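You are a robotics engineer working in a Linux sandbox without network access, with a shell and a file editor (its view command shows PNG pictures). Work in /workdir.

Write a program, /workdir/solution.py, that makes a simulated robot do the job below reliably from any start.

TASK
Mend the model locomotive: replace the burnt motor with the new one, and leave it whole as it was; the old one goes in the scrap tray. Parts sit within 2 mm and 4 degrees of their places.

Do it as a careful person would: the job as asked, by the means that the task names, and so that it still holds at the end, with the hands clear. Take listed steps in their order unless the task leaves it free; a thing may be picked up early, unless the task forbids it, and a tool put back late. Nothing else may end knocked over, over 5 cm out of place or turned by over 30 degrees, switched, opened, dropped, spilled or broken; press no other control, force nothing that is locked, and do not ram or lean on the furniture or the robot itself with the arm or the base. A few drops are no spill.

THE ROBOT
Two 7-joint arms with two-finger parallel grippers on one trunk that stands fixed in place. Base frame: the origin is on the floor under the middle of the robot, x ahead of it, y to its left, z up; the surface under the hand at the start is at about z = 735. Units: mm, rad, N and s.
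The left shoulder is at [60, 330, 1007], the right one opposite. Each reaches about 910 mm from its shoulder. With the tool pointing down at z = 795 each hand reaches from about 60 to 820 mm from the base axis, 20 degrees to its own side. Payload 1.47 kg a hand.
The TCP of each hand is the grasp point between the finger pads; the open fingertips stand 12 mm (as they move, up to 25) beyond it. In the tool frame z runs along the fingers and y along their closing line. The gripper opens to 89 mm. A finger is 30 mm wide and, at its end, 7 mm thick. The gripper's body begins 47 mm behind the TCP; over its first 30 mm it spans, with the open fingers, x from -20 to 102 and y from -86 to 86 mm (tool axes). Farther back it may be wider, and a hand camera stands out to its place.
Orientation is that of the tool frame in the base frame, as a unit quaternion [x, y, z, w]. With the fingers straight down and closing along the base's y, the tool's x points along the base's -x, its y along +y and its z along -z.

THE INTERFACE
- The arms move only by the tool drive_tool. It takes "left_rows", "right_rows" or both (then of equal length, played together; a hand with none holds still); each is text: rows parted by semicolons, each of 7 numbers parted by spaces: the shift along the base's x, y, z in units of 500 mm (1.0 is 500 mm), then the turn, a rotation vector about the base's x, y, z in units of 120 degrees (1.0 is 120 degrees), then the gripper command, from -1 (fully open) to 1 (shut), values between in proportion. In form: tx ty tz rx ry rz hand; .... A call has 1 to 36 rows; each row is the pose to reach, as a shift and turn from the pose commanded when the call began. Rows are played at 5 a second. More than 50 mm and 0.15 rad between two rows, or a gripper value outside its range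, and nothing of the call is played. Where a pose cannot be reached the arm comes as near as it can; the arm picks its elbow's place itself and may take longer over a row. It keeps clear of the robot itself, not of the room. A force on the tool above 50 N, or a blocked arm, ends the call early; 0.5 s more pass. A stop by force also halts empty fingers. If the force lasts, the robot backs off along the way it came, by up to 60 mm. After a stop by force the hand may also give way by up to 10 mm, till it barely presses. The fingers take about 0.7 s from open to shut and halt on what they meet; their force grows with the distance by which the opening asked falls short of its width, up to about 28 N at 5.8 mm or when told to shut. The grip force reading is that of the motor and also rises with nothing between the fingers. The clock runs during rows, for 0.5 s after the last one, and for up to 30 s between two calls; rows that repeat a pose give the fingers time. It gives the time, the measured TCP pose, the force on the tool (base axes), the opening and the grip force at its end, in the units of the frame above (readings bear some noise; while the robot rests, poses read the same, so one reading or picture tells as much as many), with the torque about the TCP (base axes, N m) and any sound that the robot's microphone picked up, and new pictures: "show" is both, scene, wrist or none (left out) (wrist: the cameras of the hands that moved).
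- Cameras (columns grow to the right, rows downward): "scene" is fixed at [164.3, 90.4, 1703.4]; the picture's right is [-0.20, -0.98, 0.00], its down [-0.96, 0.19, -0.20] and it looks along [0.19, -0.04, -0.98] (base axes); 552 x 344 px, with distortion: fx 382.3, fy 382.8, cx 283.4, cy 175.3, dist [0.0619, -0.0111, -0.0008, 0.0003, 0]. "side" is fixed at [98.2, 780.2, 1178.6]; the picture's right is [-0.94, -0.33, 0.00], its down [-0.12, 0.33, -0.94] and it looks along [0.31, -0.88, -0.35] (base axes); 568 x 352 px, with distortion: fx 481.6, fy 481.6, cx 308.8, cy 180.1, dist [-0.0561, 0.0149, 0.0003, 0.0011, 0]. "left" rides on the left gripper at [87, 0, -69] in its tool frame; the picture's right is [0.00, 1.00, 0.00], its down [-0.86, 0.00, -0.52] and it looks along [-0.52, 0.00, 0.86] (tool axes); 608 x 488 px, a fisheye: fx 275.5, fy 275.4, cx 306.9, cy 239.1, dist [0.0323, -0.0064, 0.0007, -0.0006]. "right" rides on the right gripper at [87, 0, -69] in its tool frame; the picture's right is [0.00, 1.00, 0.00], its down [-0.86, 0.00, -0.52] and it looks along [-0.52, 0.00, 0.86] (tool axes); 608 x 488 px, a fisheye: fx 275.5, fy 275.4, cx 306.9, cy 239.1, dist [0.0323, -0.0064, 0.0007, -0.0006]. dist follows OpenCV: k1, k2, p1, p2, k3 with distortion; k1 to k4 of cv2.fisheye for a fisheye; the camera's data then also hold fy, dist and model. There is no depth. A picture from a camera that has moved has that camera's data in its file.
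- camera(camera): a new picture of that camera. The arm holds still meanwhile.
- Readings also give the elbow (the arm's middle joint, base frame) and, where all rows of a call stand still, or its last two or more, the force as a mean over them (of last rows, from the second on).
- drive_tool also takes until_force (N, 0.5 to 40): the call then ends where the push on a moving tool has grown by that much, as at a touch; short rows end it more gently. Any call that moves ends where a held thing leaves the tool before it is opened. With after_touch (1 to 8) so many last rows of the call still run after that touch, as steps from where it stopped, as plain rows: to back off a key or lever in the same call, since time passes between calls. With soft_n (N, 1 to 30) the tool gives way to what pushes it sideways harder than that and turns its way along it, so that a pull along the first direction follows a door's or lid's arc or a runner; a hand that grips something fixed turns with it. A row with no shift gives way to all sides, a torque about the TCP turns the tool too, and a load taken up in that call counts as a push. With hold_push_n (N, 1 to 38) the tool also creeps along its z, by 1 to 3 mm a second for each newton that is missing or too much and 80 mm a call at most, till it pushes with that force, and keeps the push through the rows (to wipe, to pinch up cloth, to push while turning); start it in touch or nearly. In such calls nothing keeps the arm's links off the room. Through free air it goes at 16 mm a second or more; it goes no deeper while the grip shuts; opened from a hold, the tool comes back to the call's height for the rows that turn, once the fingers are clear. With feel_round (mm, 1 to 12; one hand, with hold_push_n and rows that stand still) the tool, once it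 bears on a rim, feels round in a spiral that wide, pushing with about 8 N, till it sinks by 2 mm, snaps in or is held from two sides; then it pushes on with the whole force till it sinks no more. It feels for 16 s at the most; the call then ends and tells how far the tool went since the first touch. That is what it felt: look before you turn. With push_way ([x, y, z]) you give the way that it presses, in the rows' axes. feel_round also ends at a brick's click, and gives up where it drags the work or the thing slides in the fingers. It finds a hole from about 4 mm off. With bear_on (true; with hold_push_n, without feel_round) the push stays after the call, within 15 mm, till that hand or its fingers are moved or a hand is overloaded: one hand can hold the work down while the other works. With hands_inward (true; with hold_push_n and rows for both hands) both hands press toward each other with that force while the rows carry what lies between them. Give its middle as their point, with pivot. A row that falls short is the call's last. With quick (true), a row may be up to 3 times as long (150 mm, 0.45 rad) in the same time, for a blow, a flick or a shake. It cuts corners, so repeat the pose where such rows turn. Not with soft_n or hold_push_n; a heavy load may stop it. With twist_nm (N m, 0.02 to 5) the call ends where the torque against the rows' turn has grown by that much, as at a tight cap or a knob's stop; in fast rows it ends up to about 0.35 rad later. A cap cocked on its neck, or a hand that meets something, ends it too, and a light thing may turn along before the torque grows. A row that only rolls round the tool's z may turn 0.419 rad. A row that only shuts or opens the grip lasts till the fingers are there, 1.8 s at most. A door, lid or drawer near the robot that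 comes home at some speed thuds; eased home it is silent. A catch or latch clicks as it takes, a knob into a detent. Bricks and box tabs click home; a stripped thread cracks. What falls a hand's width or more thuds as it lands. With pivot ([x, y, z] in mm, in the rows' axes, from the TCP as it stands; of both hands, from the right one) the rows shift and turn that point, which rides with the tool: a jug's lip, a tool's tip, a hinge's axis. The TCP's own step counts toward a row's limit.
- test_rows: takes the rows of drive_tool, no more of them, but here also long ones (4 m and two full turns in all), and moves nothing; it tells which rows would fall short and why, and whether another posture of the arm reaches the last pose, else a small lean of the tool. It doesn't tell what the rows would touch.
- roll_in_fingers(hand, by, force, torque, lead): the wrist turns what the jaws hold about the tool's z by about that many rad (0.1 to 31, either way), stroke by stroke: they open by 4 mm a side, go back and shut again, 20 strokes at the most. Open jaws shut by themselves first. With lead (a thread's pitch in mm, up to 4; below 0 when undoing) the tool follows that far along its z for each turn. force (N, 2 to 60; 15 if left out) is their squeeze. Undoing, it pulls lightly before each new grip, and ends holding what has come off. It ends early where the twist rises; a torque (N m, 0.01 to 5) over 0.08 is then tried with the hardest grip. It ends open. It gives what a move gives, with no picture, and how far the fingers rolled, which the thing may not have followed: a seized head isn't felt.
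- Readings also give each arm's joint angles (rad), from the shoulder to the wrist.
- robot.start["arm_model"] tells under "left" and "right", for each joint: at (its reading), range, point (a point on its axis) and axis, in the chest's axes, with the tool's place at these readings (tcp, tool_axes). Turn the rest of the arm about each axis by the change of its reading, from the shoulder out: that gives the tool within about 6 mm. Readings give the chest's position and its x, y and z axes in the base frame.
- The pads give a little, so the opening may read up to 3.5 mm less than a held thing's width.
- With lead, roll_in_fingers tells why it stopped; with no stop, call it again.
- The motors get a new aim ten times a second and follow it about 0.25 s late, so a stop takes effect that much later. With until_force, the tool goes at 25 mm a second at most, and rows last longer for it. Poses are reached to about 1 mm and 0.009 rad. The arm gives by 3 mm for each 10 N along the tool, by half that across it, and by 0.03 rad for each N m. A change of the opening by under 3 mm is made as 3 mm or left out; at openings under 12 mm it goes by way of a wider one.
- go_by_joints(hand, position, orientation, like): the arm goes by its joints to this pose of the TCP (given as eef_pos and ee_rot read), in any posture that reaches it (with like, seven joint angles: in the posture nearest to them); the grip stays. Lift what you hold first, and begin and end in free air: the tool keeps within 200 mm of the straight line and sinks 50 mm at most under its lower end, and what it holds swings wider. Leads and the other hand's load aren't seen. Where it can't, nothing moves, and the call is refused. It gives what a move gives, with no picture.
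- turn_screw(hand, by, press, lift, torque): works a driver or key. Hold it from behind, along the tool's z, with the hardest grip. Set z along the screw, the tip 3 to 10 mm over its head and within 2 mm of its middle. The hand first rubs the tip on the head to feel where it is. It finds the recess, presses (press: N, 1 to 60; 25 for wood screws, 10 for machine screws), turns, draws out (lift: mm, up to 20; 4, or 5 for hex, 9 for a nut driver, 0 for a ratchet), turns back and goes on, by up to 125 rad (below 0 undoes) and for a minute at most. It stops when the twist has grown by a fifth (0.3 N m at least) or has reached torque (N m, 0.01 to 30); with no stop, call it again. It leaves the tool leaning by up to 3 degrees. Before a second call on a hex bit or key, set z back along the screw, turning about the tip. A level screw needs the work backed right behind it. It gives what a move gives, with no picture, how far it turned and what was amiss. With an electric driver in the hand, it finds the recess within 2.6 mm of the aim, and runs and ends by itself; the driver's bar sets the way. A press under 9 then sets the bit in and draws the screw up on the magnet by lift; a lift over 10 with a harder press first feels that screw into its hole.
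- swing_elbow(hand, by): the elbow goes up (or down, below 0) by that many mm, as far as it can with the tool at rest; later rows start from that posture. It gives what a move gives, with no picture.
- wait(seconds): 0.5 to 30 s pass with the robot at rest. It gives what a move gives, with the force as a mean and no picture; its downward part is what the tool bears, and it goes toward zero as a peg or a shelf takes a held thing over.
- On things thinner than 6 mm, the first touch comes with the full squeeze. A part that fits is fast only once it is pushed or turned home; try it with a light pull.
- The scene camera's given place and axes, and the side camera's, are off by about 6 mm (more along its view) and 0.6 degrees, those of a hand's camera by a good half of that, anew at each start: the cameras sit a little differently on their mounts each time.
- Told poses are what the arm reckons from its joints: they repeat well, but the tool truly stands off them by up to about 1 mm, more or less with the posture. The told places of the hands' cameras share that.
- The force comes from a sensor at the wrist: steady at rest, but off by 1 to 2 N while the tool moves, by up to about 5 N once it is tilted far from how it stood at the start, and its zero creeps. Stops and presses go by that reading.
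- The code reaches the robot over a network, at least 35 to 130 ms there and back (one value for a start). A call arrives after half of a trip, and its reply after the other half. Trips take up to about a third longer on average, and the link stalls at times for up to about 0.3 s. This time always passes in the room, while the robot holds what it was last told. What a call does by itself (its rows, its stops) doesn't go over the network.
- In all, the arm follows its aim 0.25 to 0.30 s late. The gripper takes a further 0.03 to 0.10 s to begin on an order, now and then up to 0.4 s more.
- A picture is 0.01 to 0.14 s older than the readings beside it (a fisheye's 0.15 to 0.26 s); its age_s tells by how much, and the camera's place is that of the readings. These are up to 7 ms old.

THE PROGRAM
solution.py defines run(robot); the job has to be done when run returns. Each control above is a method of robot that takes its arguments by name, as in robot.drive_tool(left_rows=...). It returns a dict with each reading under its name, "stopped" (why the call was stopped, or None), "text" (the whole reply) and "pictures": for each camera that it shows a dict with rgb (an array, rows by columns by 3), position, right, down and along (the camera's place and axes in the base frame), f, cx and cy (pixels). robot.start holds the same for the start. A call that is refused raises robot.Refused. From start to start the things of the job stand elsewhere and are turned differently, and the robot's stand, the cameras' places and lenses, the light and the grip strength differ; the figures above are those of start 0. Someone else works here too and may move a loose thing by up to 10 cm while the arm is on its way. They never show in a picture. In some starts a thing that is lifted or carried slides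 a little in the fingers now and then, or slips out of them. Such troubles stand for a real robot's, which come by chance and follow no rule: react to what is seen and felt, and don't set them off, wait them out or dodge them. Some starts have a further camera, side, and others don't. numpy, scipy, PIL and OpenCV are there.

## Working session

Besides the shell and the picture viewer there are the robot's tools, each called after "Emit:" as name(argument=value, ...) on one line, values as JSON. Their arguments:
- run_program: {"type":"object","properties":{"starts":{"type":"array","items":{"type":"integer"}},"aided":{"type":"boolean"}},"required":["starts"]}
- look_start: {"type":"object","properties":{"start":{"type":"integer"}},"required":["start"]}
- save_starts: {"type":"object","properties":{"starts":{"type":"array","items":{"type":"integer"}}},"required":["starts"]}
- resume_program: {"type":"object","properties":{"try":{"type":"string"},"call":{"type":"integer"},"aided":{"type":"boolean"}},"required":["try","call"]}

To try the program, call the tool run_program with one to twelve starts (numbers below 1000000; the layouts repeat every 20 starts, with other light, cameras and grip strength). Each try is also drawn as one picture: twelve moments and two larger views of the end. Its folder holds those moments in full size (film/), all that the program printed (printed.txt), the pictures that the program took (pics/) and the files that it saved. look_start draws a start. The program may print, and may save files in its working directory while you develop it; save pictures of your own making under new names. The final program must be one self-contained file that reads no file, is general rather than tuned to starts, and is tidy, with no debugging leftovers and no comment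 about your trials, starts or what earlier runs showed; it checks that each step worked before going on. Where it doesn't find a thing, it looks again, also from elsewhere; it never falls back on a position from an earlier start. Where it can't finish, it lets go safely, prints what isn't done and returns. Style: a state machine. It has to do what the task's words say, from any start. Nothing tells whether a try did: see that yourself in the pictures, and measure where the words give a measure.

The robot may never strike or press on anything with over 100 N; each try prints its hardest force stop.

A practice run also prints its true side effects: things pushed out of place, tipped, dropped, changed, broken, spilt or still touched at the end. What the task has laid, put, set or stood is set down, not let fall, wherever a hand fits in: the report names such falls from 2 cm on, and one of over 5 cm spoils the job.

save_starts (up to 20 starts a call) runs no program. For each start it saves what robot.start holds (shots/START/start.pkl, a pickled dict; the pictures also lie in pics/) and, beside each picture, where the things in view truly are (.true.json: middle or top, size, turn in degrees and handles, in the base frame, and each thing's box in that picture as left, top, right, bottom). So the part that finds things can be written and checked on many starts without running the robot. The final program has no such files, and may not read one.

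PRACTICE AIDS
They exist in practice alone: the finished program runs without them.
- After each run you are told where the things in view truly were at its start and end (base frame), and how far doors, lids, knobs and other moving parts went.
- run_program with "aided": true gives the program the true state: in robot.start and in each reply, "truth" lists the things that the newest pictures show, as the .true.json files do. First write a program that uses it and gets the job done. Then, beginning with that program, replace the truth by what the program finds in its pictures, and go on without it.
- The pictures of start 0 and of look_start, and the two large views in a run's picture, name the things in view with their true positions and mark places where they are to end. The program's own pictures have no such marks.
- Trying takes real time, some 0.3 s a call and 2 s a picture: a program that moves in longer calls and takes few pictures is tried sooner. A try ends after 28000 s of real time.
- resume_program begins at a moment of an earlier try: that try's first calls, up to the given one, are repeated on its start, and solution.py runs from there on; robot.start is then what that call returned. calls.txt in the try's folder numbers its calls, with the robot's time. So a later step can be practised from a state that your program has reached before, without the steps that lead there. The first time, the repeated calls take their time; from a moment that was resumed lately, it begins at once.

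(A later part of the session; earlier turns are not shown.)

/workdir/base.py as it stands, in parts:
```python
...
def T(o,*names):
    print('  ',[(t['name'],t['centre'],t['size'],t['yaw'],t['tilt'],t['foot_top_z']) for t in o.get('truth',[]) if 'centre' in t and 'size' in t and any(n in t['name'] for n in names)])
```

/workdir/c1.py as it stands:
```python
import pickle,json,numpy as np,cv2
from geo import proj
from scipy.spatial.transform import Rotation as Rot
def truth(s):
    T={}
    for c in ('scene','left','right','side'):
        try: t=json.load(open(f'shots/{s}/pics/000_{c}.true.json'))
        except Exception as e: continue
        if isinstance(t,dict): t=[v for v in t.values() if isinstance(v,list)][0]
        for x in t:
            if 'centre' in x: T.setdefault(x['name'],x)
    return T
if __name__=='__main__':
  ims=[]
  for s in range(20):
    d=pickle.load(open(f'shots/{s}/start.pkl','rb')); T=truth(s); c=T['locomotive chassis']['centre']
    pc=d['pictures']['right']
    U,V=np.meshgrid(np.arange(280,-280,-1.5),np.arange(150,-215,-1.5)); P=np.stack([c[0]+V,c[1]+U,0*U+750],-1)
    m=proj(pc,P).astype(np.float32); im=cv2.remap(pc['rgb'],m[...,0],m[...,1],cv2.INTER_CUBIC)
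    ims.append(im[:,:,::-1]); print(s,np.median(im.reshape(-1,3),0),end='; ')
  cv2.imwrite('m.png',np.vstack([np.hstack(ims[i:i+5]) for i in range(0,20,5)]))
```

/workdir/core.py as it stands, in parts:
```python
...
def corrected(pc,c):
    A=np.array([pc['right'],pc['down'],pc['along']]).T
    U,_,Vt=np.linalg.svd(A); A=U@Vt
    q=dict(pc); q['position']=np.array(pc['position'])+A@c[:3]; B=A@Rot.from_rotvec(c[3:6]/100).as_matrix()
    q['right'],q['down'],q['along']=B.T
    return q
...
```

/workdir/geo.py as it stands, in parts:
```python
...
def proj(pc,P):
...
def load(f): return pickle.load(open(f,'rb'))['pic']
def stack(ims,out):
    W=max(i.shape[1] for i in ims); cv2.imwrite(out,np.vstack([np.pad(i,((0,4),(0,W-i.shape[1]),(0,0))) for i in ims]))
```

View /workdir/runs/012_start0/film.png

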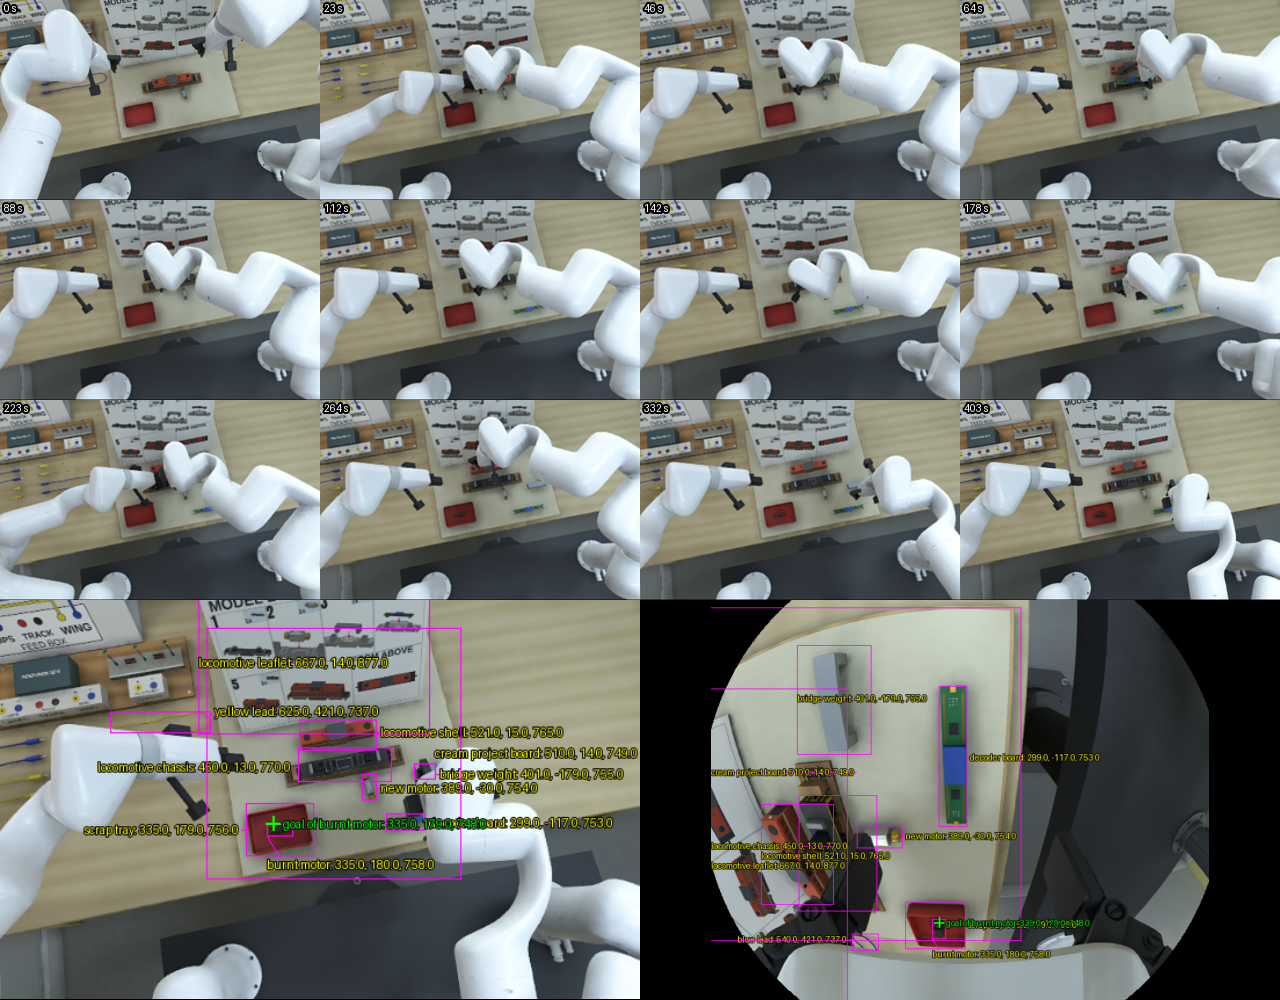

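```bash
cd /workdir; cat > c2.py <<'E'
from core import *
from c1 import truth
import pickle
def rel(pc,c,P):
    im=cv2.GaussianBlur(pc['rgb'].astype(np.float32),(0,0),.6)
    U,V=np.meshgrid(np.arange(250,-250,-6),np.arange(100,-190,-6)); m=proj(pc,np.stack([c[0]+V,c[1]+U,0*U+744],-1)).astype(np.float32)
    b=cv2.remap(im,m[...,0],m[...,1],cv2.INTER_LINEAR).reshape(-1,3); b=b[b[:,1]>60]; b=np.median(b,0)
    m=proj(pc,P).astype(np.float32)[None]; v=cv2.remap(im,m[...,0],m[...,1],cv2.INTER_LINEAR)[0]; v=v[v.sum(1)>15]
    L=np.log((v+8)/(b+8)); return np.c_[L[:,0]-L[:,1],L[:,2]-L[:,1],L[:,1]]
def patch(t,yaw,x0,x1,w,z,sym=True):
    X,Y=np.meshgrid(np.linspace(x0,x1,6),np.linspace(-w,w,4)); P=np.c_[X.ravel(),Y.ravel(),0*X.ravel()+z]
    if sym: P=np.r_[P,P*[-1,1,1]]
    return Rot.from_euler('z',yaw,degrees=True).apply(P)+t
S={}
def add(k,v): S.setdefault(k,[]).append(v)
cal=np.array([0.05,3.9,2.55,.25,-.05,.31]); c=[450,14,769]
for n,items in dict(vmot=[('gold',[389,-30.5,744],5,20,25,3,16),('silver',[389,-30.5,744],5,0,7,3,20.2)],vweib=[('weight',[401,-179.7,744],90,0,36,8,23)],vdecb=[('green',[299,-117.7,744],90,38,48,5,11.8),('blue',[299,-117.7,744],90,0,14,7,18)],vbur=[('burnt',[450,12.3,765],90,0,7,3,20.2),('bfly',[450,12.3,765],90,20,25,3,16),('deck',[450,12.3,769],90,85,95,12,0),('track',[450,12.3,764],90,108,113,8,0)],vwei=[('weight2',[450,12.3,769],90,0,36,8,23)]).items():
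    for k in range(8):
        pc=corrected(load(f'runs/012_start0/{n}{k}.pkl'),cal)
        for it in items: add(it[0],rel(pc,c,patch(*it[1:])))
for s in range(20):
    d=pickle.load(open(f'shots/{s}/start.pkl','rb')); T=truth(s); c=T['locomotive chassis']['centre']
    for cam in ('right','scene'):
        pc=d['pictures'][cam]
        add('orange_'+cam,rel(pc,c,patch([c[0],c[1],769],90,42,52,4,35.5)))
        add('roof_'+cam,rel(pc,c,patch([c[0],c[1],769],90,0,8,5,43)))
        t=T['scrap tray']; add('red_'+cam,rel(pc,c,patch(t['centre'],t['yaw'],0,40,25,-8)))
        add('board_'+cam,rel(pc,c,patch([c[0]-150,c[1]-200,744],90,0,40,25,0)))
        add('board2_'+cam,rel(pc,c,patch([c[0]+90,c[1]+150,744],90,0,40,15,0)))
        add('leaf_'+cam,rel(pc,c,patch([c[0]+135,c[1],765],90,0,150,0,0)))
        add('table_'+cam,rel(pc,c,patch([c[0],c[1]-320,735],90,0,30,40,0)))
for k,v in S.items():
    v=np.vstack(v); print(k.ljust(13),*[np.percentile(v[:,i],[3,20,50,80,97]).round(2) for i in range(3)])
E
python3 c2.py
```

```text
gold          [0.06 0.12 0.17 0.2  0.23] [-0.88 -0.77 -0.68 -0.54 -0.21] [-0.99 -0.57 -0.46 -0.07  0.31]
silver        [-0.1  -0.08 -0.06 -0.04 -0.03] [0.09 0.12 0.14 0.15 0.16] [-0.41 -0.38 -0.1   0.25  0.36]
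weight        [-0.11 -0.1  -0.08 -0.06 -0.04] [0.12 0.13 0.17 0.18 0.19] [-0.45 -0.36 -0.2  -0.07  0.08]
green         [-0.85 -0.75 -0.6  -0.37 -0.18] [-0.35 -0.32 -0.25 -0.08  0.03] [-0.67 -0.6  -0.49 -0.34 -0.07]
blue          [-0.47 -0.43 -0.37 -0.28 -0.25] [0.55 0.6  0.67 0.72 0.76] [-0.92 -0.85 -0.67 -0.53 -0.43]
burnt         [0.1  0.12 0.15 0.17 0.2 ] [-0.02  0.01  0.03  0.05  0.08] [-1.37 -1.26 -1.2  -1.1  -1.05]
bfly          [0.1  0.13 0.15 0.17 0.19] [-0.34 -0.29 -0.25 -0.2  -0.07] [-1.44 -1.12 -0.99 -0.87 -0.74]
deck          [-0.11 -0.09 -0.06 -0.03 -0.02] [0.1  0.13 0.16 0.17 0.19] [-1.22 -0.98 -0.83 -0.69 -0.31]
track         [0.14 0.16 0.18 0.2  0.22] [-0.28 -0.23 -0.19 -0.16 -0.12] [-0.94 -0.53 -0.39 -0.31 -0.2 ]
weight2       [-0.12 -0.1  -0.09 -0.07 -0.06] [0.15 0.16 0.17 0.19 0.2 ] [-0.44 -0.37 -0.28 -0.14 -0.03]
orange_right  [0.48 0.62 0.66 0.74 0.78] [-0.34 -0.28 -0.18 -0.13 -0.04] [-0.9  -0.78 -0.74 -0.63 -0.48]
roof_right    [-0.1  -0.08 -0.08 -0.07 -0.06] [0.14 0.15 0.16 0.17 0.18] [-0.68 -0.65 -0.62 -0.57 -0.49]
red_right     [0.9  0.99 1.05 1.08 1.12] [-0.03 -0.01  0.01  0.02  0.05] [-1.46 -1.33 -1.24 -1.18 -1.08]
board_right   [-0.03 -0.02 -0.02 -0.01  0.  ] [-0.01 -0.    0.01  0.02  0.03] [-0.04  0.06  0.09  0.16  0.3 ]
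board2_right  [-0.    0.    0.01  0.02  0.03] [-0.04 -0.03 -0.02 -0.01 -0.  ] [-0.27 -0.18 -0.11 -0.05  0.04]
leaf_right    [-0.03 -0.02 -0.01 -0.    0.01] [0.03 0.05 0.07 0.09 0.11] [-0.25 -0.15 -0.07  0.01  0.08]
table_right   [0.02 0.03 0.04 0.04 0.05] [-0.11 -0.1  -0.08 -0.06 -0.05] [-0.09 -0.04  0.    0.07  0.16]
orange_scene  [0.18 0.61 0.68 0.71 0.75] [-0.29 -0.23 -0.19 -0.14 -0.03] [-1.13 -0.86 -0.77 -0.68 -0.33]
roof_scene    [-0.09 -0.09 -0.07 -0.05  0.18] [-0.02  0.15  0.16  0.17  0.19] [-0.88 -0.68 -0.63 -0.58 -0.48]
red_scene     [0.73 0.85 0.92 0.97 1.02] [0.   0.03 0.05 0.07 0.1 ] [-1.36 -1.21 -1.12 -1.05 -0.95]
board_scene   [-0.03 -0.02 -0.01 -0.01  0.01] [-0.01  0.    0.01  0.02  0.03] [-0.02  0.04  0.09  0.14  0.29]
board2_scene  [-0.07  0.    0.01  0.02  0.02] [-0.04 -0.03 -0.02 -0.01  0.16] [-1.16 -0.19 -0.11 -0.04  0.02]
leaf_scene    [-0.04 -0.02 -0.01 -0.    0.01] [0.03 0.05 0.06 0.09 0.11] [-0.82 -0.21 -0.08 -0.01  0.07]
table_scene   [-0.05  0.02  0.03  0.04  0.05] [-0.11 -0.1  -0.07 -0.04  0.18] [-0.94 -0.06  0.    0.06  0.11]
```

```bash
cd /workdir; mkdir -p src; cat > src/a_model.py <<'E'
"""Replace the burnt motor of the model locomotive with the new one.

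The right hand takes off shell, decoder, weight and motor while the left one holds the chassis
down, puts the burnt motor in the scrap tray, and builds the locomotive up again. Things are found
by their colours and then measured by fitting their edges in the right hand's camera.

Units are mm, degrees and N. A frame is a 4 x 4 matrix. A thing's frame has its origin under its
middle, x along its length and z up. A hand's frame has its origin at the TCP, the fingers along
-z, closing along y, and the camera on the -x side.
"""
import itertools

import cv2
import numpy as np
from numpy.linalg import inv, norm
from scipy.ndimage import maximum_filter1d
from scipy.optimize import least_squares
from scipy.spatial.transform import Rotation


# ---------------------------------------------------------------------------------------- geometry

def pose(x=0.0, y=0.0, z=0.0, yaw=0.0, pitch=0.0, roll=0.0):
    frame = np.eye(4)
    frame[:3, :3] = Rotation.from_euler('ZYX', [yaw, pitch, roll], degrees=True).as_matrix()
    frame[:3, 3] = x, y, z
    return frame


def numbers(frame):
    """The inverse of pose: x, y, z, yaw, pitch, roll."""
    return np.r_[frame[:3, 3], Rotation.from_matrix(frame[:3, :3]).as_euler('ZYX', degrees=True)]


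def carried(frame, points):
    return np.asarray(points, float) @ frame[:3, :3].T + frame[:3, 3]


def raised(frame, by):
    return pose(z=by) @ frame


def levelled(frame):
    return pose(*numbers(frame)[:4])


def tilt(frame):
    return np.degrees(np.arccos(np.clip(frame[2, 2], -1, 1)))


def box(x0, x1, y0, y1, z0, z1):
    return np.sort(np.reshape([x0, x1, y0, y1, z0, z1], (3, 2)).astype(float))


def box_skin(bounds, spacing):
    """Points on the faces of a box."""
    axes = [np.linspace(lo, hi, int((hi - lo) / spacing) + 2) for lo, hi in bounds]
    grid = np.stack(np.meshgrid(*axes), -1).reshape(-1, 3)
    return grid[((grid == bounds[:, 0]) | (grid == bounds[:, 1])).any(1)]


def clearance(points, bodies):
    """The least distance from the points to the bodies, each a frame with its boxes."""
    least = np.inf
    for frame, boxes in bodies:
        local = carried(inv(frame), points)
        for bounds in boxes:
            outside = np.maximum(bounds[:, 0] - local, local - bounds[:, 1]).clip(min=0)
            least = min(least, np.einsum('ij,ij->i', outside, outside).min())
    return np.sqrt(least)


def hidden(eye, points, bodies):
    """Which of the points the bodies hide from the eye."""
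    covered = np.zeros(len(points), bool)
    for frame, boxes in bodies:
        start = carried(inv(frame), points)
        ray = carried(inv(frame), eye) - start
        ray[abs(ray) < 1e-9] = 1e-9
        for bounds in boxes:
            near, far = (bounds[:, 0] + 0.25 - start) / ray, (bounds[:, 1] - 0.25 - start) / ray
            covered |= np.minimum(near, far).max(1).clip(min=0) < np.maximum(near, far).min(1).clip(max=1)
    return covered


# ------------------------------------------------------------------------------------------ shapes

def chain(*points):
    return list(zip(points[:-1], points[1:]))


def rectangle(x0, x1, half_width, z):
    return chain((x0, -half_width, z), (x1, -half_width, z), (x1, half_width, z), (x0, half_width, z),
                 (x0, -half_width, z))


def ring(centre, radius, first, second, sides=16):
    angles = np.linspace(0, 2 * np.pi, sides + 1)[:, None]
    rim = np.cos(angles) * first + np.sin(angles) * second
    return chain(*(centre + rim * radius / np.cos(np.pi / sides)))


def both_sides(edges):
    return [np.multiply(edge, (1, side, 1)) for edge in edges for side in (1, -1)]


def both_ends(edges):
    return [np.multiply(edge, (end, 1, 1)) for edge in edges for end in (1, -1)]


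def block(colour, x0, x1, half_width, z0, z1):
    return [(colour, box(x0, x1, -half_width, half_width, z0, z1))]


def twin_blocks(colour, x0, x1, *rest):
    return block(colour, x0, x1, *rest) + block(colour, -x1, -x0, *rest)


class Shape:
    """Coloured boxes that fill a thing, and points along the edges that show in a picture."""

    def __init__(self, solids, edges):
        self.solids, self.edges = solids, np.array(edges, float)
        self.boxes = np.array([bounds for _, bounds in solids])
        self.hull = np.c_[self.boxes[:, :, 0].min(0), self.boxes[:, :, 1].max(0)]
        self.height = self.hull[2, 1]
        self.skin = np.vstack([box_skin(bounds, 6) for bounds in self.boxes])
        points, tangents = [], []
        for start, end in self.edges:
            count = max(1, int(norm(end - start) / 2))
            points += [start + (end - start) * (k + 0.5) / count for k in range(count)]
            tangents += [(end - start) / norm(end - start)] * count
        self.points, self.tangents = np.array(points), np.array(tangents)

    def seen_from_above(self, x, y):
        """The colour ('' beside the thing) and the height of the thing at these places."""
        colours, heights = np.full(x.shape, '', 'U8'), np.zeros(x.shape)
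        for colour, bounds in sorted(self.solids, key=lambda solid: solid[1][2, 1]):
            inside = (x >= bounds[0, 0]) & (x <= bounds[0, 1]) & (y >= bounds[1, 0]) & (y <= bounds[1, 1])
            colours[inside], heights[inside] = colour, bounds[2, 1]
        return colours, heights


X, Y, Z = np.eye(3)


def shell_shape():
    roof = [(21.15, 18.5 * v, 43.6 - 3.4 * v * v) for v in np.linspace(-1, 1, 7)]
    side = [((24, 13.6, 35.5), (82.7, 13.6, 35.5)), ((24, 15.35, 33.1), (82.7, 15.35, 33.1)),
            ((82.7, 15.35, 0), (82.7, 15.35, 33.1)), ((22, 15.35, 0), (82.7, 15.35, 0)),
            ((19.1, 18.2, 0), (19.1, 18.2, 37)), ((0, 18.5, 40.2), (21.15, 18.5, 40.2))]
    for z in (18.9, 22.5):
        side += [((22, 15.35, z), (82.7, 15.35, z)), ((0, 18.2, z), (18, 18.2, z))]
    end = [((82.7, -13.6, 35.5), (82.7, 13.6, 35.5)), ((82.7, -15.35, 0), (82.7, 15.35, 0))]
    return Shape(block('orange', -82.7, 82.7, 15.35, 0, 33.1) + block('orange', -82.7, 82.7, 13.6, 0, 35.5)
                 + block('orange', -19.1, 19.1, 18.2, 0, 40) + twin_blocks('slate', 62, 74, 6, 35, 36)
                 + block('slate', -21.15, 21.15, 18.5, 39.2, 40.2) + block('slate', -21.15, 21.15, 8, 40, 42.8),
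                 both_ends(both_sides(side) + end + chain(*roof) + ring((68.1, 0, 36.3), 8, X, Y)))


def decoder_shape():
    traces = [((18, y, 11.8), (60.3, y, 11.8)) for y in (6.7, 8.35)]
    end = (rectangle(25.9, 36.4, 4.1, 13) + rectangle(61.2, 66.3, 2.1, 14.1) + both_sides(traces)
           + [((17.1, -9.55, 11.8), (17.1, 9.55, 11.8))])
    return Shape(block('green', -66.1, 66.1, 10, 10.2, 11.8) + block('blue', -17.1, 17.1, 9.55, 11, 18)
                 + twin_blocks('slate', 47.7, 58.9, 5.5, 0, 10.5),
                 rectangle(-66.1, 66.1, 10, 11.8) + rectangle(-17.1, 17.1, 9.55, 18) + both_ends(end))


def weight_shape():
    side = chain((0, 10.4, 17.1), (31.3, 10.4, 17.1), (31.3, 10.4, 0), (41.05, 10.4, 0), (41.05, 10.4, 23))
    return Shape(block('grey', -41.05, 41.05, 10.4, 17.1, 23) + twin_blocks('grey', 31.3, 41.05, 10.4, 0, 23),
                 rectangle(-41.05, 41.05, 10.4, 23)
                 + both_ends(both_sides(side) + [((41.05, -10.4, 0), (41.05, 10.4, 0))]))


def motor_shape(body, flywheel):
    side = chain((0, 8, 0), (15, 8, 0), (15, 8, 16.5), (15, 4.1, 20.2)) + [((0, 8, 16.5), (15, 8, 16.5))]
    end = (both_sides(side) + rectangle(9, 13, 2, 20.2)
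           + ring((18.6, 0, 9.7), 6.3, Y, Z, 12) + ring((26.4, 0, 9.7), 6.3, Y, Z, 12))
    solids = block(body, -15, 15, 8, 0, 16.5) + block(body, -15, 15, 6, 0, 18.3) + block(body, -15, 15, 4.1, 0, 20.2)
    for half_width, half_height in ((5.9, 2.2), (4.45, 4.45), (2.2, 5.9)):
        solids += twin_blocks(flywheel, 18.6, 26.4, half_width, 9.7 - half_height, 9.7 + half_height)
    return Shape(solids, rectangle(-15, 15, 4.1, 20.2) + both_ends(end))


def chassis_shape():
    """The chassis on its track, with the origin in the middle of the deck."""
    def socket(x0, x1, half_width, z, wall):
        return rectangle(x0, x1, half_width, z) + rectangle(x0 + wall, x1 - wall, half_width - wall, z)

    end = (socket(29.3, 43, 12.4, 4.5, 1.4) + socket(45.15, 61.4, 8.05, 18.8, 2.05)
           + rectangle(71.9, 78.55, 10.75, 8.7))
    return Shape(block('slate', -105, 105, 18.5, -17, 0) + block('brown', -131, 131, 24, -25, -17)
                 + twin_blocks('brown', 106, 116, 16, -17, -5) + twin_blocks('slate', 29.3, 43, 12.4, 0, 4.5)
                 + twin_blocks('slate', 45.15, 61.4, 8.05, 0, 18.8) + twin_blocks('slate', 71.9, 78.55, 10.75, 0, 8.7),
                 rectangle(-98.8, 98.8, 18.5, 0) + socket(-18, 18, 10.4, 1.5, 1.7) + both_ends(end))


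def tray_shape():
    walls = [('red', box(-65, 65, 41 * side, 45 * side, 0, 25)) for side in (1, -1)]
    return Shape(block('red', -65, 65, 45, 0, 4) + twin_blocks('red', 61, 65, 45, 0, 25) + walls,
                 both_ends([((65, -36, 25), (65, 36, 25))]) + both_sides([((-56, 45, 25), (56, 45, 25))]))


def hand_boxes(width):
    """What a hand fills at this opening: fingers, their links, body and camera."""
    tip, half = -finger_reach(width), width / 2
    boxes = [box(-22, 22, -50, 50, 47, 110), box(-45, 45, -45, 45, 110, 220), box(-104, -68, -18, 18, 47, 100)]
    for side in (1, -1):
        for half_breadth, thickness, z0, z1 in ((15, 8, tip, tip + 15), (15, 14, tip + 15, tip + 35),
                                                (20, 26, tip + 35, tip + 50), (20, 42, tip + 50, 77)):
            boxes.append(box(-half_breadth, half_breadth, side * half, side * (half + thickness), z0, z1))
    return np.array(boxes)


def finger_reach(width):
    """How far the fingertips stand beyond the TCP."""
    return np.interp(width, [0, 16, 25, 35, 45, 60, 89], [24.5, 25.3, 25.3, 24.6, 23.4, 21.1, 12.1])


CHASSIS, TRAY = chassis_shape(), tray_shape()
E
cat > src/b_vision.py <<'E'


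# ------------------------------------------------------------------------------------------ vision

# Ranges of log(R / G), log(B / G) and log(G), each taken relative to the cream board.
COLOURS = {
    'orange': ((0.42, 0.88), (-0.6, -0.03), (-2.0, 0.3)),
    'red': ((0.72, 2.0), (-0.1, 0.25), (-3.0, -0.6)),
    'green': ((-2.0, -0.17), (-0.8, 0.1), (-2.0, 0.3)),
    'blue': ((-1.0, -0.1), (0.4, 2.0), (-2.0, 0.3)),
    'gold': ((-0.02, 0.4), (-2.0, -0.36), (-1.5, 1.0)),
    'grey': ((-0.2, 0.02), (0.085, 0.3), (-0.75, 1.0)),
    'slate': ((-0.2, 0.03), (0.06, 0.3), (-3.0, -0.35)),
    'brown': ((0.05, 0.4), (-0.5, 0.13), (-3.0, -0.65)),
}
COLOUR_SOFTNESS = (0.06, 0.05, 0.2)


def sample(image, pixels):
    pixels = pixels.astype(np.float32)
    return cv2.remap(image, pixels[..., 0], pixels[..., 1], cv2.INTER_CUBIC)


class View:
    """A picture with its camera. mount corrects the told place of the camera, in the camera's axes."""

    def __init__(self, picture, mount, blockers, board_points):
        self.lens, self.blockers = picture, blockers
        self.told = np.eye(4)
        axes = np.array([picture['right'], picture['down'], picture['along']], float).T
        self.told[:3, :3], self.told[:3, 3] = Rotation.from_matrix(axes).as_matrix(), picture['position']
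        self.camera = self.told @ pose(*mount)
        self.image = cv2.GaussianBlur(np.asarray(picture['rgb'], np.float32), (0, 0), 0.6)
        self.tones = self.tones_against_board(board_points)

    def project(self, points, camera=None):
        x, y, z = np.moveaxis(carried(inv(self.camera if camera is None else camera), points), -1, 0)
        k = self.lens.get('dist', np.zeros(5))
        if self.lens.get('model') == 'fisheye':
            radius = np.hypot(x, y) + 1e-9
            angle = np.arctan2(radius, z)
            scale = angle * np.polyval([k[3], k[2], k[1], k[0], 1], angle ** 2) / radius
            u, v = x * scale, y * scale
        else:
            x, y = x / z.clip(min=1), y / z.clip(min=1)
            square = x * x + y * y
            scale = np.polyval([k[4], k[1], k[0], 1], square.clip(max=2))
            u = x * scale + 2 * k[2] * x * y + k[3] * (square + 2 * x * x)
            v = y * scale + 2 * k[3] * x * y + k[2] * (square + 2 * y * y)
        return np.stack([self.lens['cx'] + self.lens['f'] * u,
                         self.lens['cy'] + self.lens.get('fy', self.lens['f']) * v], -1)

    def shows(self, points, bodies=()):
        """Which of the points are in the picture, and hidden by neither the hand nor the bodies."""
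        rows, columns = self.image.shape[:2]
        pixels = self.project(points)
        inside = (pixels > 4).all(1) & (pixels < (columns - 5, rows - 5)).all(1)
        if self.lens.get('model') == 'fisheye':
            inside &= (norm(pixels - (columns / 2, rows / 2), axis=1) < columns / 2 - 6) & (pixels[:, 1] < 0.84 * rows)
        return inside & ~hidden(self.camera[:3, 3], points, [*self.blockers, *bodies])

    def tones_against_board(self, board_points):
        seen = board_points[self.shows(board_points)]
        colours = sample(self.image, self.project(seen)[None])[0] if len(seen) > 50 else self.image.reshape(-1, 3)
        bright = colours[colours[:, 1] >= np.percentile(colours[:, 1], 30)]
        middle = np.median(bright[:, 1]) + 8
        board = middle * np.median((bright + 8) / (bright[:, 1:2] + 8), axis=0)
        red, green, blue = np.moveaxis(np.log((self.image + 8) / board), -1, 0)
        return np.dstack([red - green, blue - green, green]).astype(np.float32)

    def likeness(self, colour, points):
        """From 0 to 1, how well a grid of points has this colour."""
        tones, ranges = sample(self.tones, self.project(points)), np.array(COLOURS[colour])
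        depth = np.minimum(tones - ranges[:, 0], ranges[:, 1] - tones) / COLOUR_SOFTNESS
        return (0.5 + depth.min(-1)).clip(0, 1).astype(np.float32)

    def contrasts(self, points, tangents, reach):
        """The contrast across edges, every quarter pixel up to reach pixels to either side."""
        pixels = self.project(points)
        along = self.project(points + 0.5 * tangents) - pixels
        along /= norm(along, axis=1, keepdims=True) + 1e-9
        normals = along[:, ::-1] * (1, -1)
        across = np.arange(-reach - 0.5, reach + 0.51, 0.25)[:, None] * normals[:, None]
        strips = sum(sample(self.image, (pixels + slide * along)[:, None] + across) for slide in (-1.5, 0, 1.5)) / 3
        return pixels, normals, norm(strips[:, 4:] - strips[:, :-4], axis=2)


def spot(view, shape, centre, radius, floor):
    """The level frame near centre where the shape's colours match the picture best, and the score."""
    cell = 1.0 if radius < 40 else 2.0
    size = norm(shape.hull[:2, 1]) + 10
    kernel_x, kernel_y = np.meshgrid(*[np.arange(-int(size / cell), int(size / cell) + 1) * cell] * 2)
    colours, heights = shape.seen_from_above(kernel_x, kernel_y)
    names = set(colours.ravel()) - {''}
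    steps = np.arange(-radius - size, radius + size, cell)
    x, y = np.meshgrid(centre[0] + steps, centre[1] + steps)
    maps = {name: view.likeness(name, np.dstack([x, y, 0 * x + floor + np.median(heights[colours == name])]))
            for name in names}
    near = np.hypot(x - centre[0], y - centre[1]) <= radius
    best = (-np.inf, None)
    for yaw in np.arange(-90, 90, 5.0):
        cos, sin = np.cos(np.radians(yaw)), np.sin(np.radians(yaw))
        colours, _ = shape.seen_from_above(cos * kernel_x + sin * kernel_y, cos * kernel_y - sin * kernel_x)
        distance = cv2.distanceTransform((colours == '').astype(np.uint8), cv2.DIST_L2, 3) * cell
        halo = (distance > 2) & (distance < 9)
        score = near * 1.0
        for name in names:
            kernel = (colours == name) / (colours == name).sum() - halo / halo.sum()
            score *= cv2.filter2D(maps[name], -1, kernel.astype(np.float32)).clip(min=0) ** (1 / len(names))
        at = np.unravel_index(score.argmax(), score.shape)
        if score[at] > best[0]:
            best = (score[at], pose(x[at], y[at], floor, yaw))
    return best[1], best[0]


class Fit:
    """A shape's frame, refined from a guess until its edges lie on those of the picture.

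    slack says how far the guess may be off, in x, y, z, yaw, pitch and roll of the shape's own axes.
    support is the share of the edges in view that the picture bears out.
    """

    def __init__(self, view, shape, guess, slack, bodies=()):
        self.view, self.shape, self.guess, self.bodies = view, shape, guess, bodies
        self.slack, self.change, self.support = np.array(slack, float), np.zeros(6), 0.0
        if not self.choose_points():
            return
        for axes, share in (((0, 1, 3), 1), ((0, 2, 4), 1), ((0, 1, 3), 0.4)):
            self.search(axes, share)
        if not self.choose_points():
            return
        for reach in (3, 2, 1.5, 1.5):
            self.refine(reach)
        borne_out = (self.weights > 0.2) & (abs(self.misses(self.change)) < 1)
        lengthwise = abs(self.tangents[:, 0]) > 0.7
        self.support = min(borne_out[group].sum() / max(group.sum(), 8) for group in (lengthwise, ~lengthwise))

    @property
    def frame(self):
        return self.guess @ pose(*self.change)

    def choose_points(self):
        points, tangents = carried(self.frame, self.shape.points), self.shape.tangents @ self.frame[:3, :3].T
        rays = points - self.view.camera[:3, 3]
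        seen = self.view.shows(points, [*self.bodies, (self.frame, self.shape.boxes)])
        seen &= abs((rays * tangents).sum(1)) < 0.93 * norm(rays, axis=1)
        self.points, self.tangents = self.shape.points[seen], self.shape.tangents[seen]
        return seen.sum() >= 20

    def measure(self, reach):
        self.pixels, self.normals, contrasts = self.view.contrasts(
            carried(self.frame, self.points), self.tangents @ self.frame[:3, :3].T, reach)
        return contrasts

    def misses(self, change):
        pixels = self.view.project(carried(self.guess @ pose(*change), self.points))
        return ((pixels - self.pixels) * self.normals).sum(1)

    def slopes(self):
        here = self.misses(self.change)
        return np.array([self.misses(self.change + 0.1 * axis) - here for axis in np.eye(6)]).T / 0.1

    def search(self, axes, share):
        """Try a grid of changes along three axes, and keep the one that meets most contrast."""
        axes = list(axes)
        self.measure(1)
        slopes, spans = self.slopes()[:, axes], self.slack[axes] * share
        sweeps = np.percentile(abs(slopes), 90, axis=0) * spans
        counts = np.round(sweeps / 0.8).clip(0, 14).astype(int)
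        grid = np.array(list(itertools.product(*[np.arange(-n, n + 1) / max(n, 1) for n in counts])))
        reach = int((abs(slopes) @ spans).max()) + 2
        contrasts = self.measure(reach)
        merit = contrasts / (contrasts + 12)
        merit = maximum_filter1d(merit, max(1, int(2 * (sweeps / counts.clip(min=1)).max())), axis=1)
        columns = np.rint(((grid * spans) @ slopes.T + reach) * 4).astype(np.int32)
        scores = merit[np.arange(len(merit)), columns].mean(1)
        changes = self.change[axes] + grid * spans
        self.change[axes] = changes[(scores - 0.01 * ((changes / self.slack[axes]) ** 2).sum(1)).argmax()]

    def refine(self, reach):
        """Pair each point with the edge next to it in the picture, and solve for the frame."""
        contrasts = self.measure(reach)
        offsets = np.arange(-reach, reach + 0.01, 0.25)[1:-1]
        before, middle, after = contrasts[:, :-2], contrasts[:, 1:-1], contrasts[:, 2:]
        peaks = np.where((middle >= before) & (middle > after), middle, 0)
        chosen = np.arange(len(peaks)), (peaks * np.exp(-(offsets / reach) ** 2)).argmax(1)
        between = 0.125 * (before - after)[chosen] / (before - 2 * middle + after)[chosen].clip(max=-1e-6)
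        self.weights = np.where(peaks[chosen] > 4, (peaks[chosen] / 25).clip(max=1), 0)
        self.pixels = self.pixels + (offsets[chosen[1]] + between.clip(-0.25, 0.25))[:, None] * self.normals
        stiffness = np.diag(4 / self.slack)
        for _ in range(3):
            misses = self.misses(self.change)
            trust = self.weights / np.hypot(1, misses / (0.25 * reach))
            self.change -= np.linalg.lstsq(np.r_[self.slopes() * trust[:, None], stiffness],
                                           np.r_[misses * trust, stiffness @ self.change], rcond=None)[0]


def calibrate(fits, frame):
    """The camera's mount, and the level frame at the given height, that explain all fits of one thing."""
    start = numbers(frame)

    def unpack(values):
        return values[:6], pose(*(start[:4] + (values[6], values[7], 0, values[8])))

    def residuals(values):
        mount, placed = unpack(values)
        parts = [values[:6] / (4, 4, 4, 0.5, 0.5, 0.5), values[9:] * 8]
        for fit, arm_error in zip(fits, values[9:].reshape(-1, 3)):
            pixels = fit.view.project(carried(placed, fit.points) + arm_error, fit.view.told @ pose(*mount))
            trust = fit.weights / np.hypot(1, fit.misses(fit.change) / 0.4)
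            parts.append(((pixels - fit.pixels) * fit.normals).sum(1) * trust)
        return np.concatenate(parts)

    return unpack(least_squares(residuals, np.zeros(9 + 3 * len(fits)), max_nfev=12).x)
E
cat > off.py <<'E'
# offline helpers
import pickle,json,time,glob,sys
exec(open('src/a_model.py').read()+open('src/b_vision.py').read())
SH,DE,WE,NM,BM=shell_shape(),decoder_shape(),weight_shape(),motor_shape('grey','gold'),motor_shape('brown','brown')
LOCO=Shape(SH.solids,[*SH.edges,*rectangle(-98.8,98.8,18.5,0)])
FLIP=np.diag([-1.,1,-1,1])
def hframe(pos,rot):
    f=np.eye(4); f[:3,:3]=Rotation.from_quat(rot).as_matrix(); f[:3,3]=pos; return f@FLIP
def bpoints(c):
    U,V=np.meshgrid(np.arange(-250,250,10),np.arange(-190,110,10)); return np.c_[c[0]+V.ravel(),c[1]+U.ravel(),0*U.ravel()+744.]
def fat(w): return hand_boxes(w)+[[-3,3],[-1.5,1.5],[-3,0]]
def pview(f,mount,w=89,c=(450,14)):
    d=pickle.load(open(f,'rb')); h=hframe(d['pos'],d['rot']); v=View(d['pic'],mount,[(h,fat(w)[3:])],bpoints(c)); v.hand=h; return v
def draw(fit,S=2,pad=25):
    im=cv2.resize((255*(fit.view.image[:,:,::-1].clip(0,255)/255)**.7).astype(np.uint8),None,fx=S,fy=S,interpolation=cv2.INTER_CUBIC)
    p=(fit.view.project(carried(fit.frame,fit.points))+.5)*S-.5; ok=(fit.weights>.2)&(abs(fit.misses(fit.change))<1)
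    for a,o in zip(p,ok): cv2.circle(im,(int(a[0]*16),int(a[1]*16)),14,(0,255,0) if o else (0,0,255),-1,shift=4)
    lo=np.maximum(p.min(0)-pad,0).astype(int); hi=(p.max(0)+pad).astype(int); return im[lo[1]:hi[1],lo[0]:hi[0]]
def row(ims,out='m.png'):
    H=max(i.shape[0] for i in ims); cv2.imwrite(out,np.hstack([np.pad(i,((0,H-i.shape[0]),(0,4),(0,0))) for i in ims]))
np.set_printoptions(precision=2,suppress=True,linewidth=200)
E
cat > t1.py <<'E'
from off import *
from c1 import truth
for s in range(20):
    d=pickle.load(open(f'shots/{s}/start.pkl','rb')); T=truth(s); c=T['locomotive chassis']['centre']; out=[]
    for cam in ('scene','right'):
        v=View(d['pictures'][cam],np.zeros(6),[],bpoints((450,0)))
        for n,sh,fl,cc,r in (('locomotive shell',SH,769,(450,0),300),('scrap tray',TRAY,744,(c[0]-40,c[1]),300),('new motor',NM,744,(c[0]-40,c[1]),300)):
            t=time.time(); f,sc=spot(v,sh,cc,r,fl); q=numbers(f); e=q[:2]-T[n]['centre'][:2]
            out.append('%4.0f %4.0f %4.0f s%.2f'%(*e,(q[3]-T[n]['yaw']+90)%180-90,sc))
    print(s,' | '.join(out),'%.1fs'%(time.time()-t))
E
python3 t1.py
```

```text
0  -19  -12    0 s0.63 |  -14  -10    0 s0.91 |  -19  -10    0 s0.48 |   -5    0    0 s0.74 |   -6   18    0 s0.81 |   -5   -2    0 s0.61 0.3s
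1   -7  -10    0 s0.58 |   -0  -10    1 s0.91 |   -3  -11   -3 s0.48 |   -9   -6    0 s0.69 |   -4    2    1 s0.92 |   -5   -5    2 s0.54 0.3s
2   -3   -6    0 s0.68 |   -0   -5    2 s0.94 |   -5   -8   -1 s0.40 |   -5   -6    0 s0.74 |   -0    3    2 s0.87 |   -9   -6   -1 s0.31 0.4s
3   -1  -10    0 s0.62 |    6   -6    0 s0.96 |   -4  -10    3 s0.34 |   -7    4    0 s0.81 |  -10   10    0 s0.79 |   -8    2   -2 s0.59 0.4s
4   -7   -4    0 s0.63 |   -2   -2    0 s0.97 |   -6   -5    2 s0.41 |   -1    4    0 s0.80 |   -2   28    0 s0.80 |    0    1    2 s0.57 0.4s
5    3  -10    0 s0.67 |    6   -6    0 s0.90 |    1  -14   -2 s0.57 |   -1   -4    0 s0.83 |   -4   12    0 s0.81 |   -1   -6   -2 s0.36 0.4s
6    3    0    0 s0.56 |    9   -1   -1 s0.92 |    5   -1    0 s0.44 |   -3   -4    0 s0.72 |   -1    3   -1 s0.83 |   -3   -3    0 s0.58 0.4s
7   17    4    0 s0.57 |   20    8    0 s0.97 |   17    4    0 s0.53 |   -3    0    0 s0.84 |   -6    6    0 s0.76 |   -3   -2    0 s0.85 0.4s
8    1    0    0 s0.63 |    6    2    0 s0.93 |    1    1    4 s0.48 |    1    0    0 s0.76 |    2   16    0 s0.82 |   -1   -1    4 s0.84 0.4s
9    7    4    0 s0.66 |   14    6    0 s0.90 |   11    7   -1 s0.35 |   -3   -4    0 s0.59 |    4   -0    0 s0.81 |    1   -7   -1 s0.63 0.4s
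10    1    8    0 s0.61 |    6   12    0 s0.92 |    0    9    2 s0.45 |  -11   -8    0 s0.63 |   -4    8    0 s0.82 |   -8   -3    2 s0.68 0.4s
11   -9   -4    0 s0.52 |   -2   -2    0 s0.92 |  124   80  -84 s0.05 |   -1    2    0 s0.84 |   52  -58   45 s0.16 |    2   -2    6 s0.12 0.4s
12    7   -2    0 s0.63 |   10    2    0 s0.92 |    8   -3   -4 s0.37 |   -3   -2    0 s0.63 |    2   16    0 s0.79 |   -2   -1   -4 s0.58 0.3s
13    9   -4    0 s0.60 |   14   -2    0 s0.95 |    9   -7   -1 s0.50 |   -5   -2    0 s0.65 |   -4    2    0 s0.86 |   -5   -3   -1 s0.70 0.4s
14  -13   -8    0 s0.77 |  -14   -7    2 s0.90 |  -13  -11    1 s0.56 |    1   -2    0 s0.82 |   -2    1    2 s0.75 |    3   -5    1 s0.68 0.4s
15    9   10    0 s0.58 |   16   14    0 s0.93 |    8   12   -1 s0.41 |   -1  -10    0 s0.67 |    6    2    0 s0.81 |    0   -6   -1 s0.54 0.4s
16   -3    4    0 s0.62 |    4    4    1 s0.85 |   -4    1   -4 s0.38 |   -3   -2    0 s0.81 |   -8    2    1 s0.70 |   -4   -5    1 s0.45 0.4s
17    1    6    0 s0.61 |    6    6    0 s0.91 |    2    4    0 s0.55 |   -7    0    0 s0.64 |   -6   18    0 s0.81 |   -6   -2    0 s0.85 0.4s
18    5    2    0 s0.61 |    8    2    0 s0.94 |    4    2    1 s0.52 |    1    2    0 s0.86 |   -6    6    0 s0.75 |    2    0    1 s0.60 0.4s
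19   15    4    0 s0.57 |   21    6   -3 s0.87 |   15    5   -3 s0.50 |   -7    0    0 s0.68 |   -9    8    2 s0.77 |   -5   -3    2 s0.78 0.4s
```

```bash
cd /workdir; cat > t2.py <<'E'
from off import *
for run,c in (('011_start0',(450,15)),('011_start9',(500,-35))):
    mount=np.zeros(6); fits=[]; fr=None
    for k in range(13):
        t=time.time(); v=pview(f'runs/{run}/w{k}.pkl',mount,c=c)
        if fr is None: fr,sc=spot(v,SH,np.add(c,(9,-12)),35,769); fr=fr@pose(yaw=180) if fr[1,0]<0 else fr
        f=Fit(v,LOCO,fr,(8,8,6,3,1.5,1) if k<3 else (4,4,3,1,1,1)); fits.append(f); t1=time.time()-t
        mount,fr=calibrate(fits,fr)
        print(k,numbers(v.hand).round(0),numbers(f.frame),'%.2f'%f.support,len(f.points),mount,numbers(fr)[[0,1,3]],'%.1f %.1f'%(t1,time.time()-t))
    for k in range(13):
        v=pview(f'runs/{run}/w{k}.pkl',mount,c=c); f=Fit(v,LOCO,fr,(3,3,.5,1,.3,.3)); print(f.change.round(1)[:4],end='')
    print()
    pickle.dump(mount,open(run+'.mount','wb'))
E
python3 t2.py
```

```text
0 [480.  15. 900.   0.   0.   0.] [445.8   13.94 769.67  90.09   0.08  -0.12] 0.93 723 [-0.   -0.28  0.46  0.04  0.07  0.18] [445.2   14.22  90.08] 0.7 0.7
1 [510.  15. 850.   0.   0.   0.] [445.49  14.36 769.31  90.21  -0.15  -0.07] 0.85 706 [ 0.02 -0.38  0.6  -0.23  0.09  0.14] [445.42  14.11  90.42] 0.2 0.3
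2 [450.  14. 845.   0.   0.   0.] [445.27  14.45 769.23  90.45   0.     0.32] 0.87 727 [ 0.02 -0.47  0.74  0.04 -0.02  0.07] [445.59  14.07  90.12] 0.2 0.4
3 [420.  15. 845.  -0. -20.   0.] [445.24  14.48 767.78  90.09   0.03   0.24] 0.90 669 [ 0.34  2.77  2.77  0.17 -0.11  0.04] [449.38  14.31  89.97] 0.1 0.2
4 [450. -15. 900. -90.  -0.   0.] [449.99  14.67 768.64  89.9    0.24   0.01] 0.84 526 [ 0.24  3.32  3.07  0.17 -0.1   0.09] [449.93  14.25  89.96] 0.1 0.3
5 [450. -45. 850. -90.  -0.   0.] [449.85  14.21 769.09  89.99  -0.03   0.  ] 0.68 289 [ 0.28  3.27  3.06  0.18 -0.11  0.08] [449.89  14.24  89.95] 0.1 0.3
6 [450.  15. 845. -90.  -0.   0.] [450.03  14.46 769.12  89.96  -0.18   0.02] 0.71 437 [ 0.31  3.24  3.09  0.22 -0.14  0.06] [449.94  14.24  89.91] 0.1 0.3
7 [ 390.   15.  900. -180.    0.   -0.] [450.27  14.22 768.64  89.89  -0.01  -0.07] 0.75 711 [ 0.35  3.3   3.11  0.22 -0.14  0.05] [450.02  14.21  89.9 ] 0.1 0.4
8 [ 390.   14.  860. -180.    0.   -0.] [449.75  14.11 768.74  89.9   -0.1    0.18] 0.85 708 [ 0.26  3.38  3.07  0.21 -0.12  0.08] [449.99  14.2   89.93] 0.1 0.5
9 [450.  44. 900.  90.   0.  -0.] [450.3   14.53 768.65  89.89  -0.13  -0.08] 0.85 525 [ 0.22  3.42  3.04  0.18 -0.08  0.1 ] [450.02  14.24  89.96] 0.1 0.5
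10 [450.  75. 850.  90.   0.  -0.] [449.63  14.12 769.26  89.96   0.02   0.  ] 0.80 289 [ 0.06  3.41  3.06  0.14 -0.03  0.1 ] [449.98  14.24  90.02] 0.1 0.6
11 [450.  15. 845.  90.   0.  -0.] [449.96  14.08 769.22  89.97   0.05   0.01] 0.67 438 [ 0.06  3.42  3.09  0.15 -0.03  0.1 ] [449.98  14.23  90.01] 0.1 0.8
12 [450. -24. 844.  90.   0.  -0.] [449.86  14.27 769.07  89.97  -0.06   0.01] 0.68 442 [ 0.08  3.44  3.1   0.18 -0.05  0.11] [449.97  14.22  89.98] 0.1 0.8
[-0.2  0.1 -0.  -0.1][ 0.  -0.2 -0.   0. ][-0.1 -0.1  0.   0. ][ 0.2  0.2  0.1 -0. ][ 0.1  0.  -0.  -0.1][-0.1  0.2  0.   0. ][ 0.  -0.1  0.   0. ][ 0.  -0.3 -0.  -0. ][-0.1  0.1 -0.1  0. ][ 0.2 -0.3 -0.  -0. ][-0.   0.3  0.1  0. ][-0.1 -0.   0.  -0. ][ 0.1  0.1  0.  -0. ]
0 [530. -35. 900.   0.  -0.   0.] [500.85 -37.44 766.77  89.96   0.06   0.08] 0.96 725 [-0.    1.14 -1.88  0.03  0.06 -0.12] [501.27 -37.22  89.96] 0.6 0.6
1 [560. -35. 850.   0.  -0.   0.] [501.   -37.24 769.07  89.96   0.    -0.48] 0.83 711 [-0.    1.23 -2.02  0.07  0.04  0.27] [499.97 -37.23  89.92] 0.2 0.3
2 [500. -35. 845.   0.  -0.   0.] [499.85 -37.17 769.34  89.88   0.06   0.21] 0.83 712 [-0.02  1.12 -1.88  0.13  0.02  0.24] [500.03 -37.25  89.85] 0.2 0.3
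3 [470. -35. 845.   0. -20.  -0.] [499.81 -37.53 769.24  89.89   0.01   0.19] 0.81 650 [-0.01  0.42 -2.26  0.11  0.07  0.21] [499.29 -37.19  89.89] 0.1 0.2
4 [500. -65. 900. -90.  -0.   0.] [495.85 -34.1  768.57  89.8    0.07   0.36] 0.80 463 [ 2.97  0.42 -2.34  0.09  0.15  0.21] [499.26 -33.98  89.92] 0.1 0.2
5 [500. -95. 850. -90.  -0.   0.] [499.7  -33.89 768.99  89.81  -0.13  -0.3 ] 0.87 361 [ 2.82  0.41 -2.32  0.05  0.19  0.19] [499.34 -34.04  89.96] 0.1 0.3
6 [500. -35. 845. -90.  -0.   0.] [499.3  -33.6  769.16  89.95  -0.05   0.04] 0.76 441 [ 2.87  0.49 -2.26  0.05  0.19  0.2 ] [499.4  -33.97  89.96] 0.1 0.4
7 [440. -35. 900. 180.   0.   0.] [499.48 -34.2  768.58  89.98   0.03   0.09] 0.81 714 [ 2.87  0.6  -2.26  0.04  0.19  0.22] [499.43 -34.03  89.98] 0.1 0.4
8 [440. -35. 860. 180.   0.   0.] [499.41 -34.35 768.8   89.97   0.04   0.23] 0.82 711 [ 2.79  0.76 -2.25  0.02  0.2   0.27] [499.43 -34.08  90.  ] 0.1 0.5
9 [500.  -5. 900.  90.   0.   0.] [499.49 -33.93 768.51  89.93  -0.04  -0.26] 0.70 462 [ 2.72  0.77 -2.29  0.02  0.23  0.27] [499.42 -34.07  90.01] 0.1 0.6
10 [500.  25. 850.  90.   0.   0.] [499.13 -34.17 768.96  89.93   0.05  -0.  ] 0.82 308 [ 2.56  0.76 -2.29 -0.01  0.28  0.27] [499.39 -34.08  90.05] 0.1 0.6
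11 [500. -35. 845.  90.   0.   0.] [499.28 -34.5  769.02  90.04   0.13  -0.  ] 0.77 441 [ 2.58  0.77 -2.29  0.02  0.26  0.26] [499.38 -34.11  90.02] 0.1 0.7
12 [500. -75. 845.  90.   0.   0.] [499.42 -34.13 768.95  90.02   0.11  -0.03] 0.77 454 [ 2.57  0.74 -2.3   0.01  0.27  0.25] [499.38 -34.11  90.03] 0.1 0.8
[ 0.1 -0.1 -0.   0. ][-0.1 -0.1  0.   0. ][ 0.1 -0.2  0.1 -0. ][-0.1 -0.1  0.1  0.1][-0.   0.2 -0.  -0. ][-0.1  0.1 -0.  -0.1][ 0.2  0.1  0.  -0. ][ 0.1 -0.1 -0.   0. ][-0.1 -0.1 -0.   0. ][ 0.2  0.  -0.  -0. ][-0.   0.2 -0.  -0.1][-0.3  0.1 -0.  -0. ][ 0. -0. -0.  0.]
```

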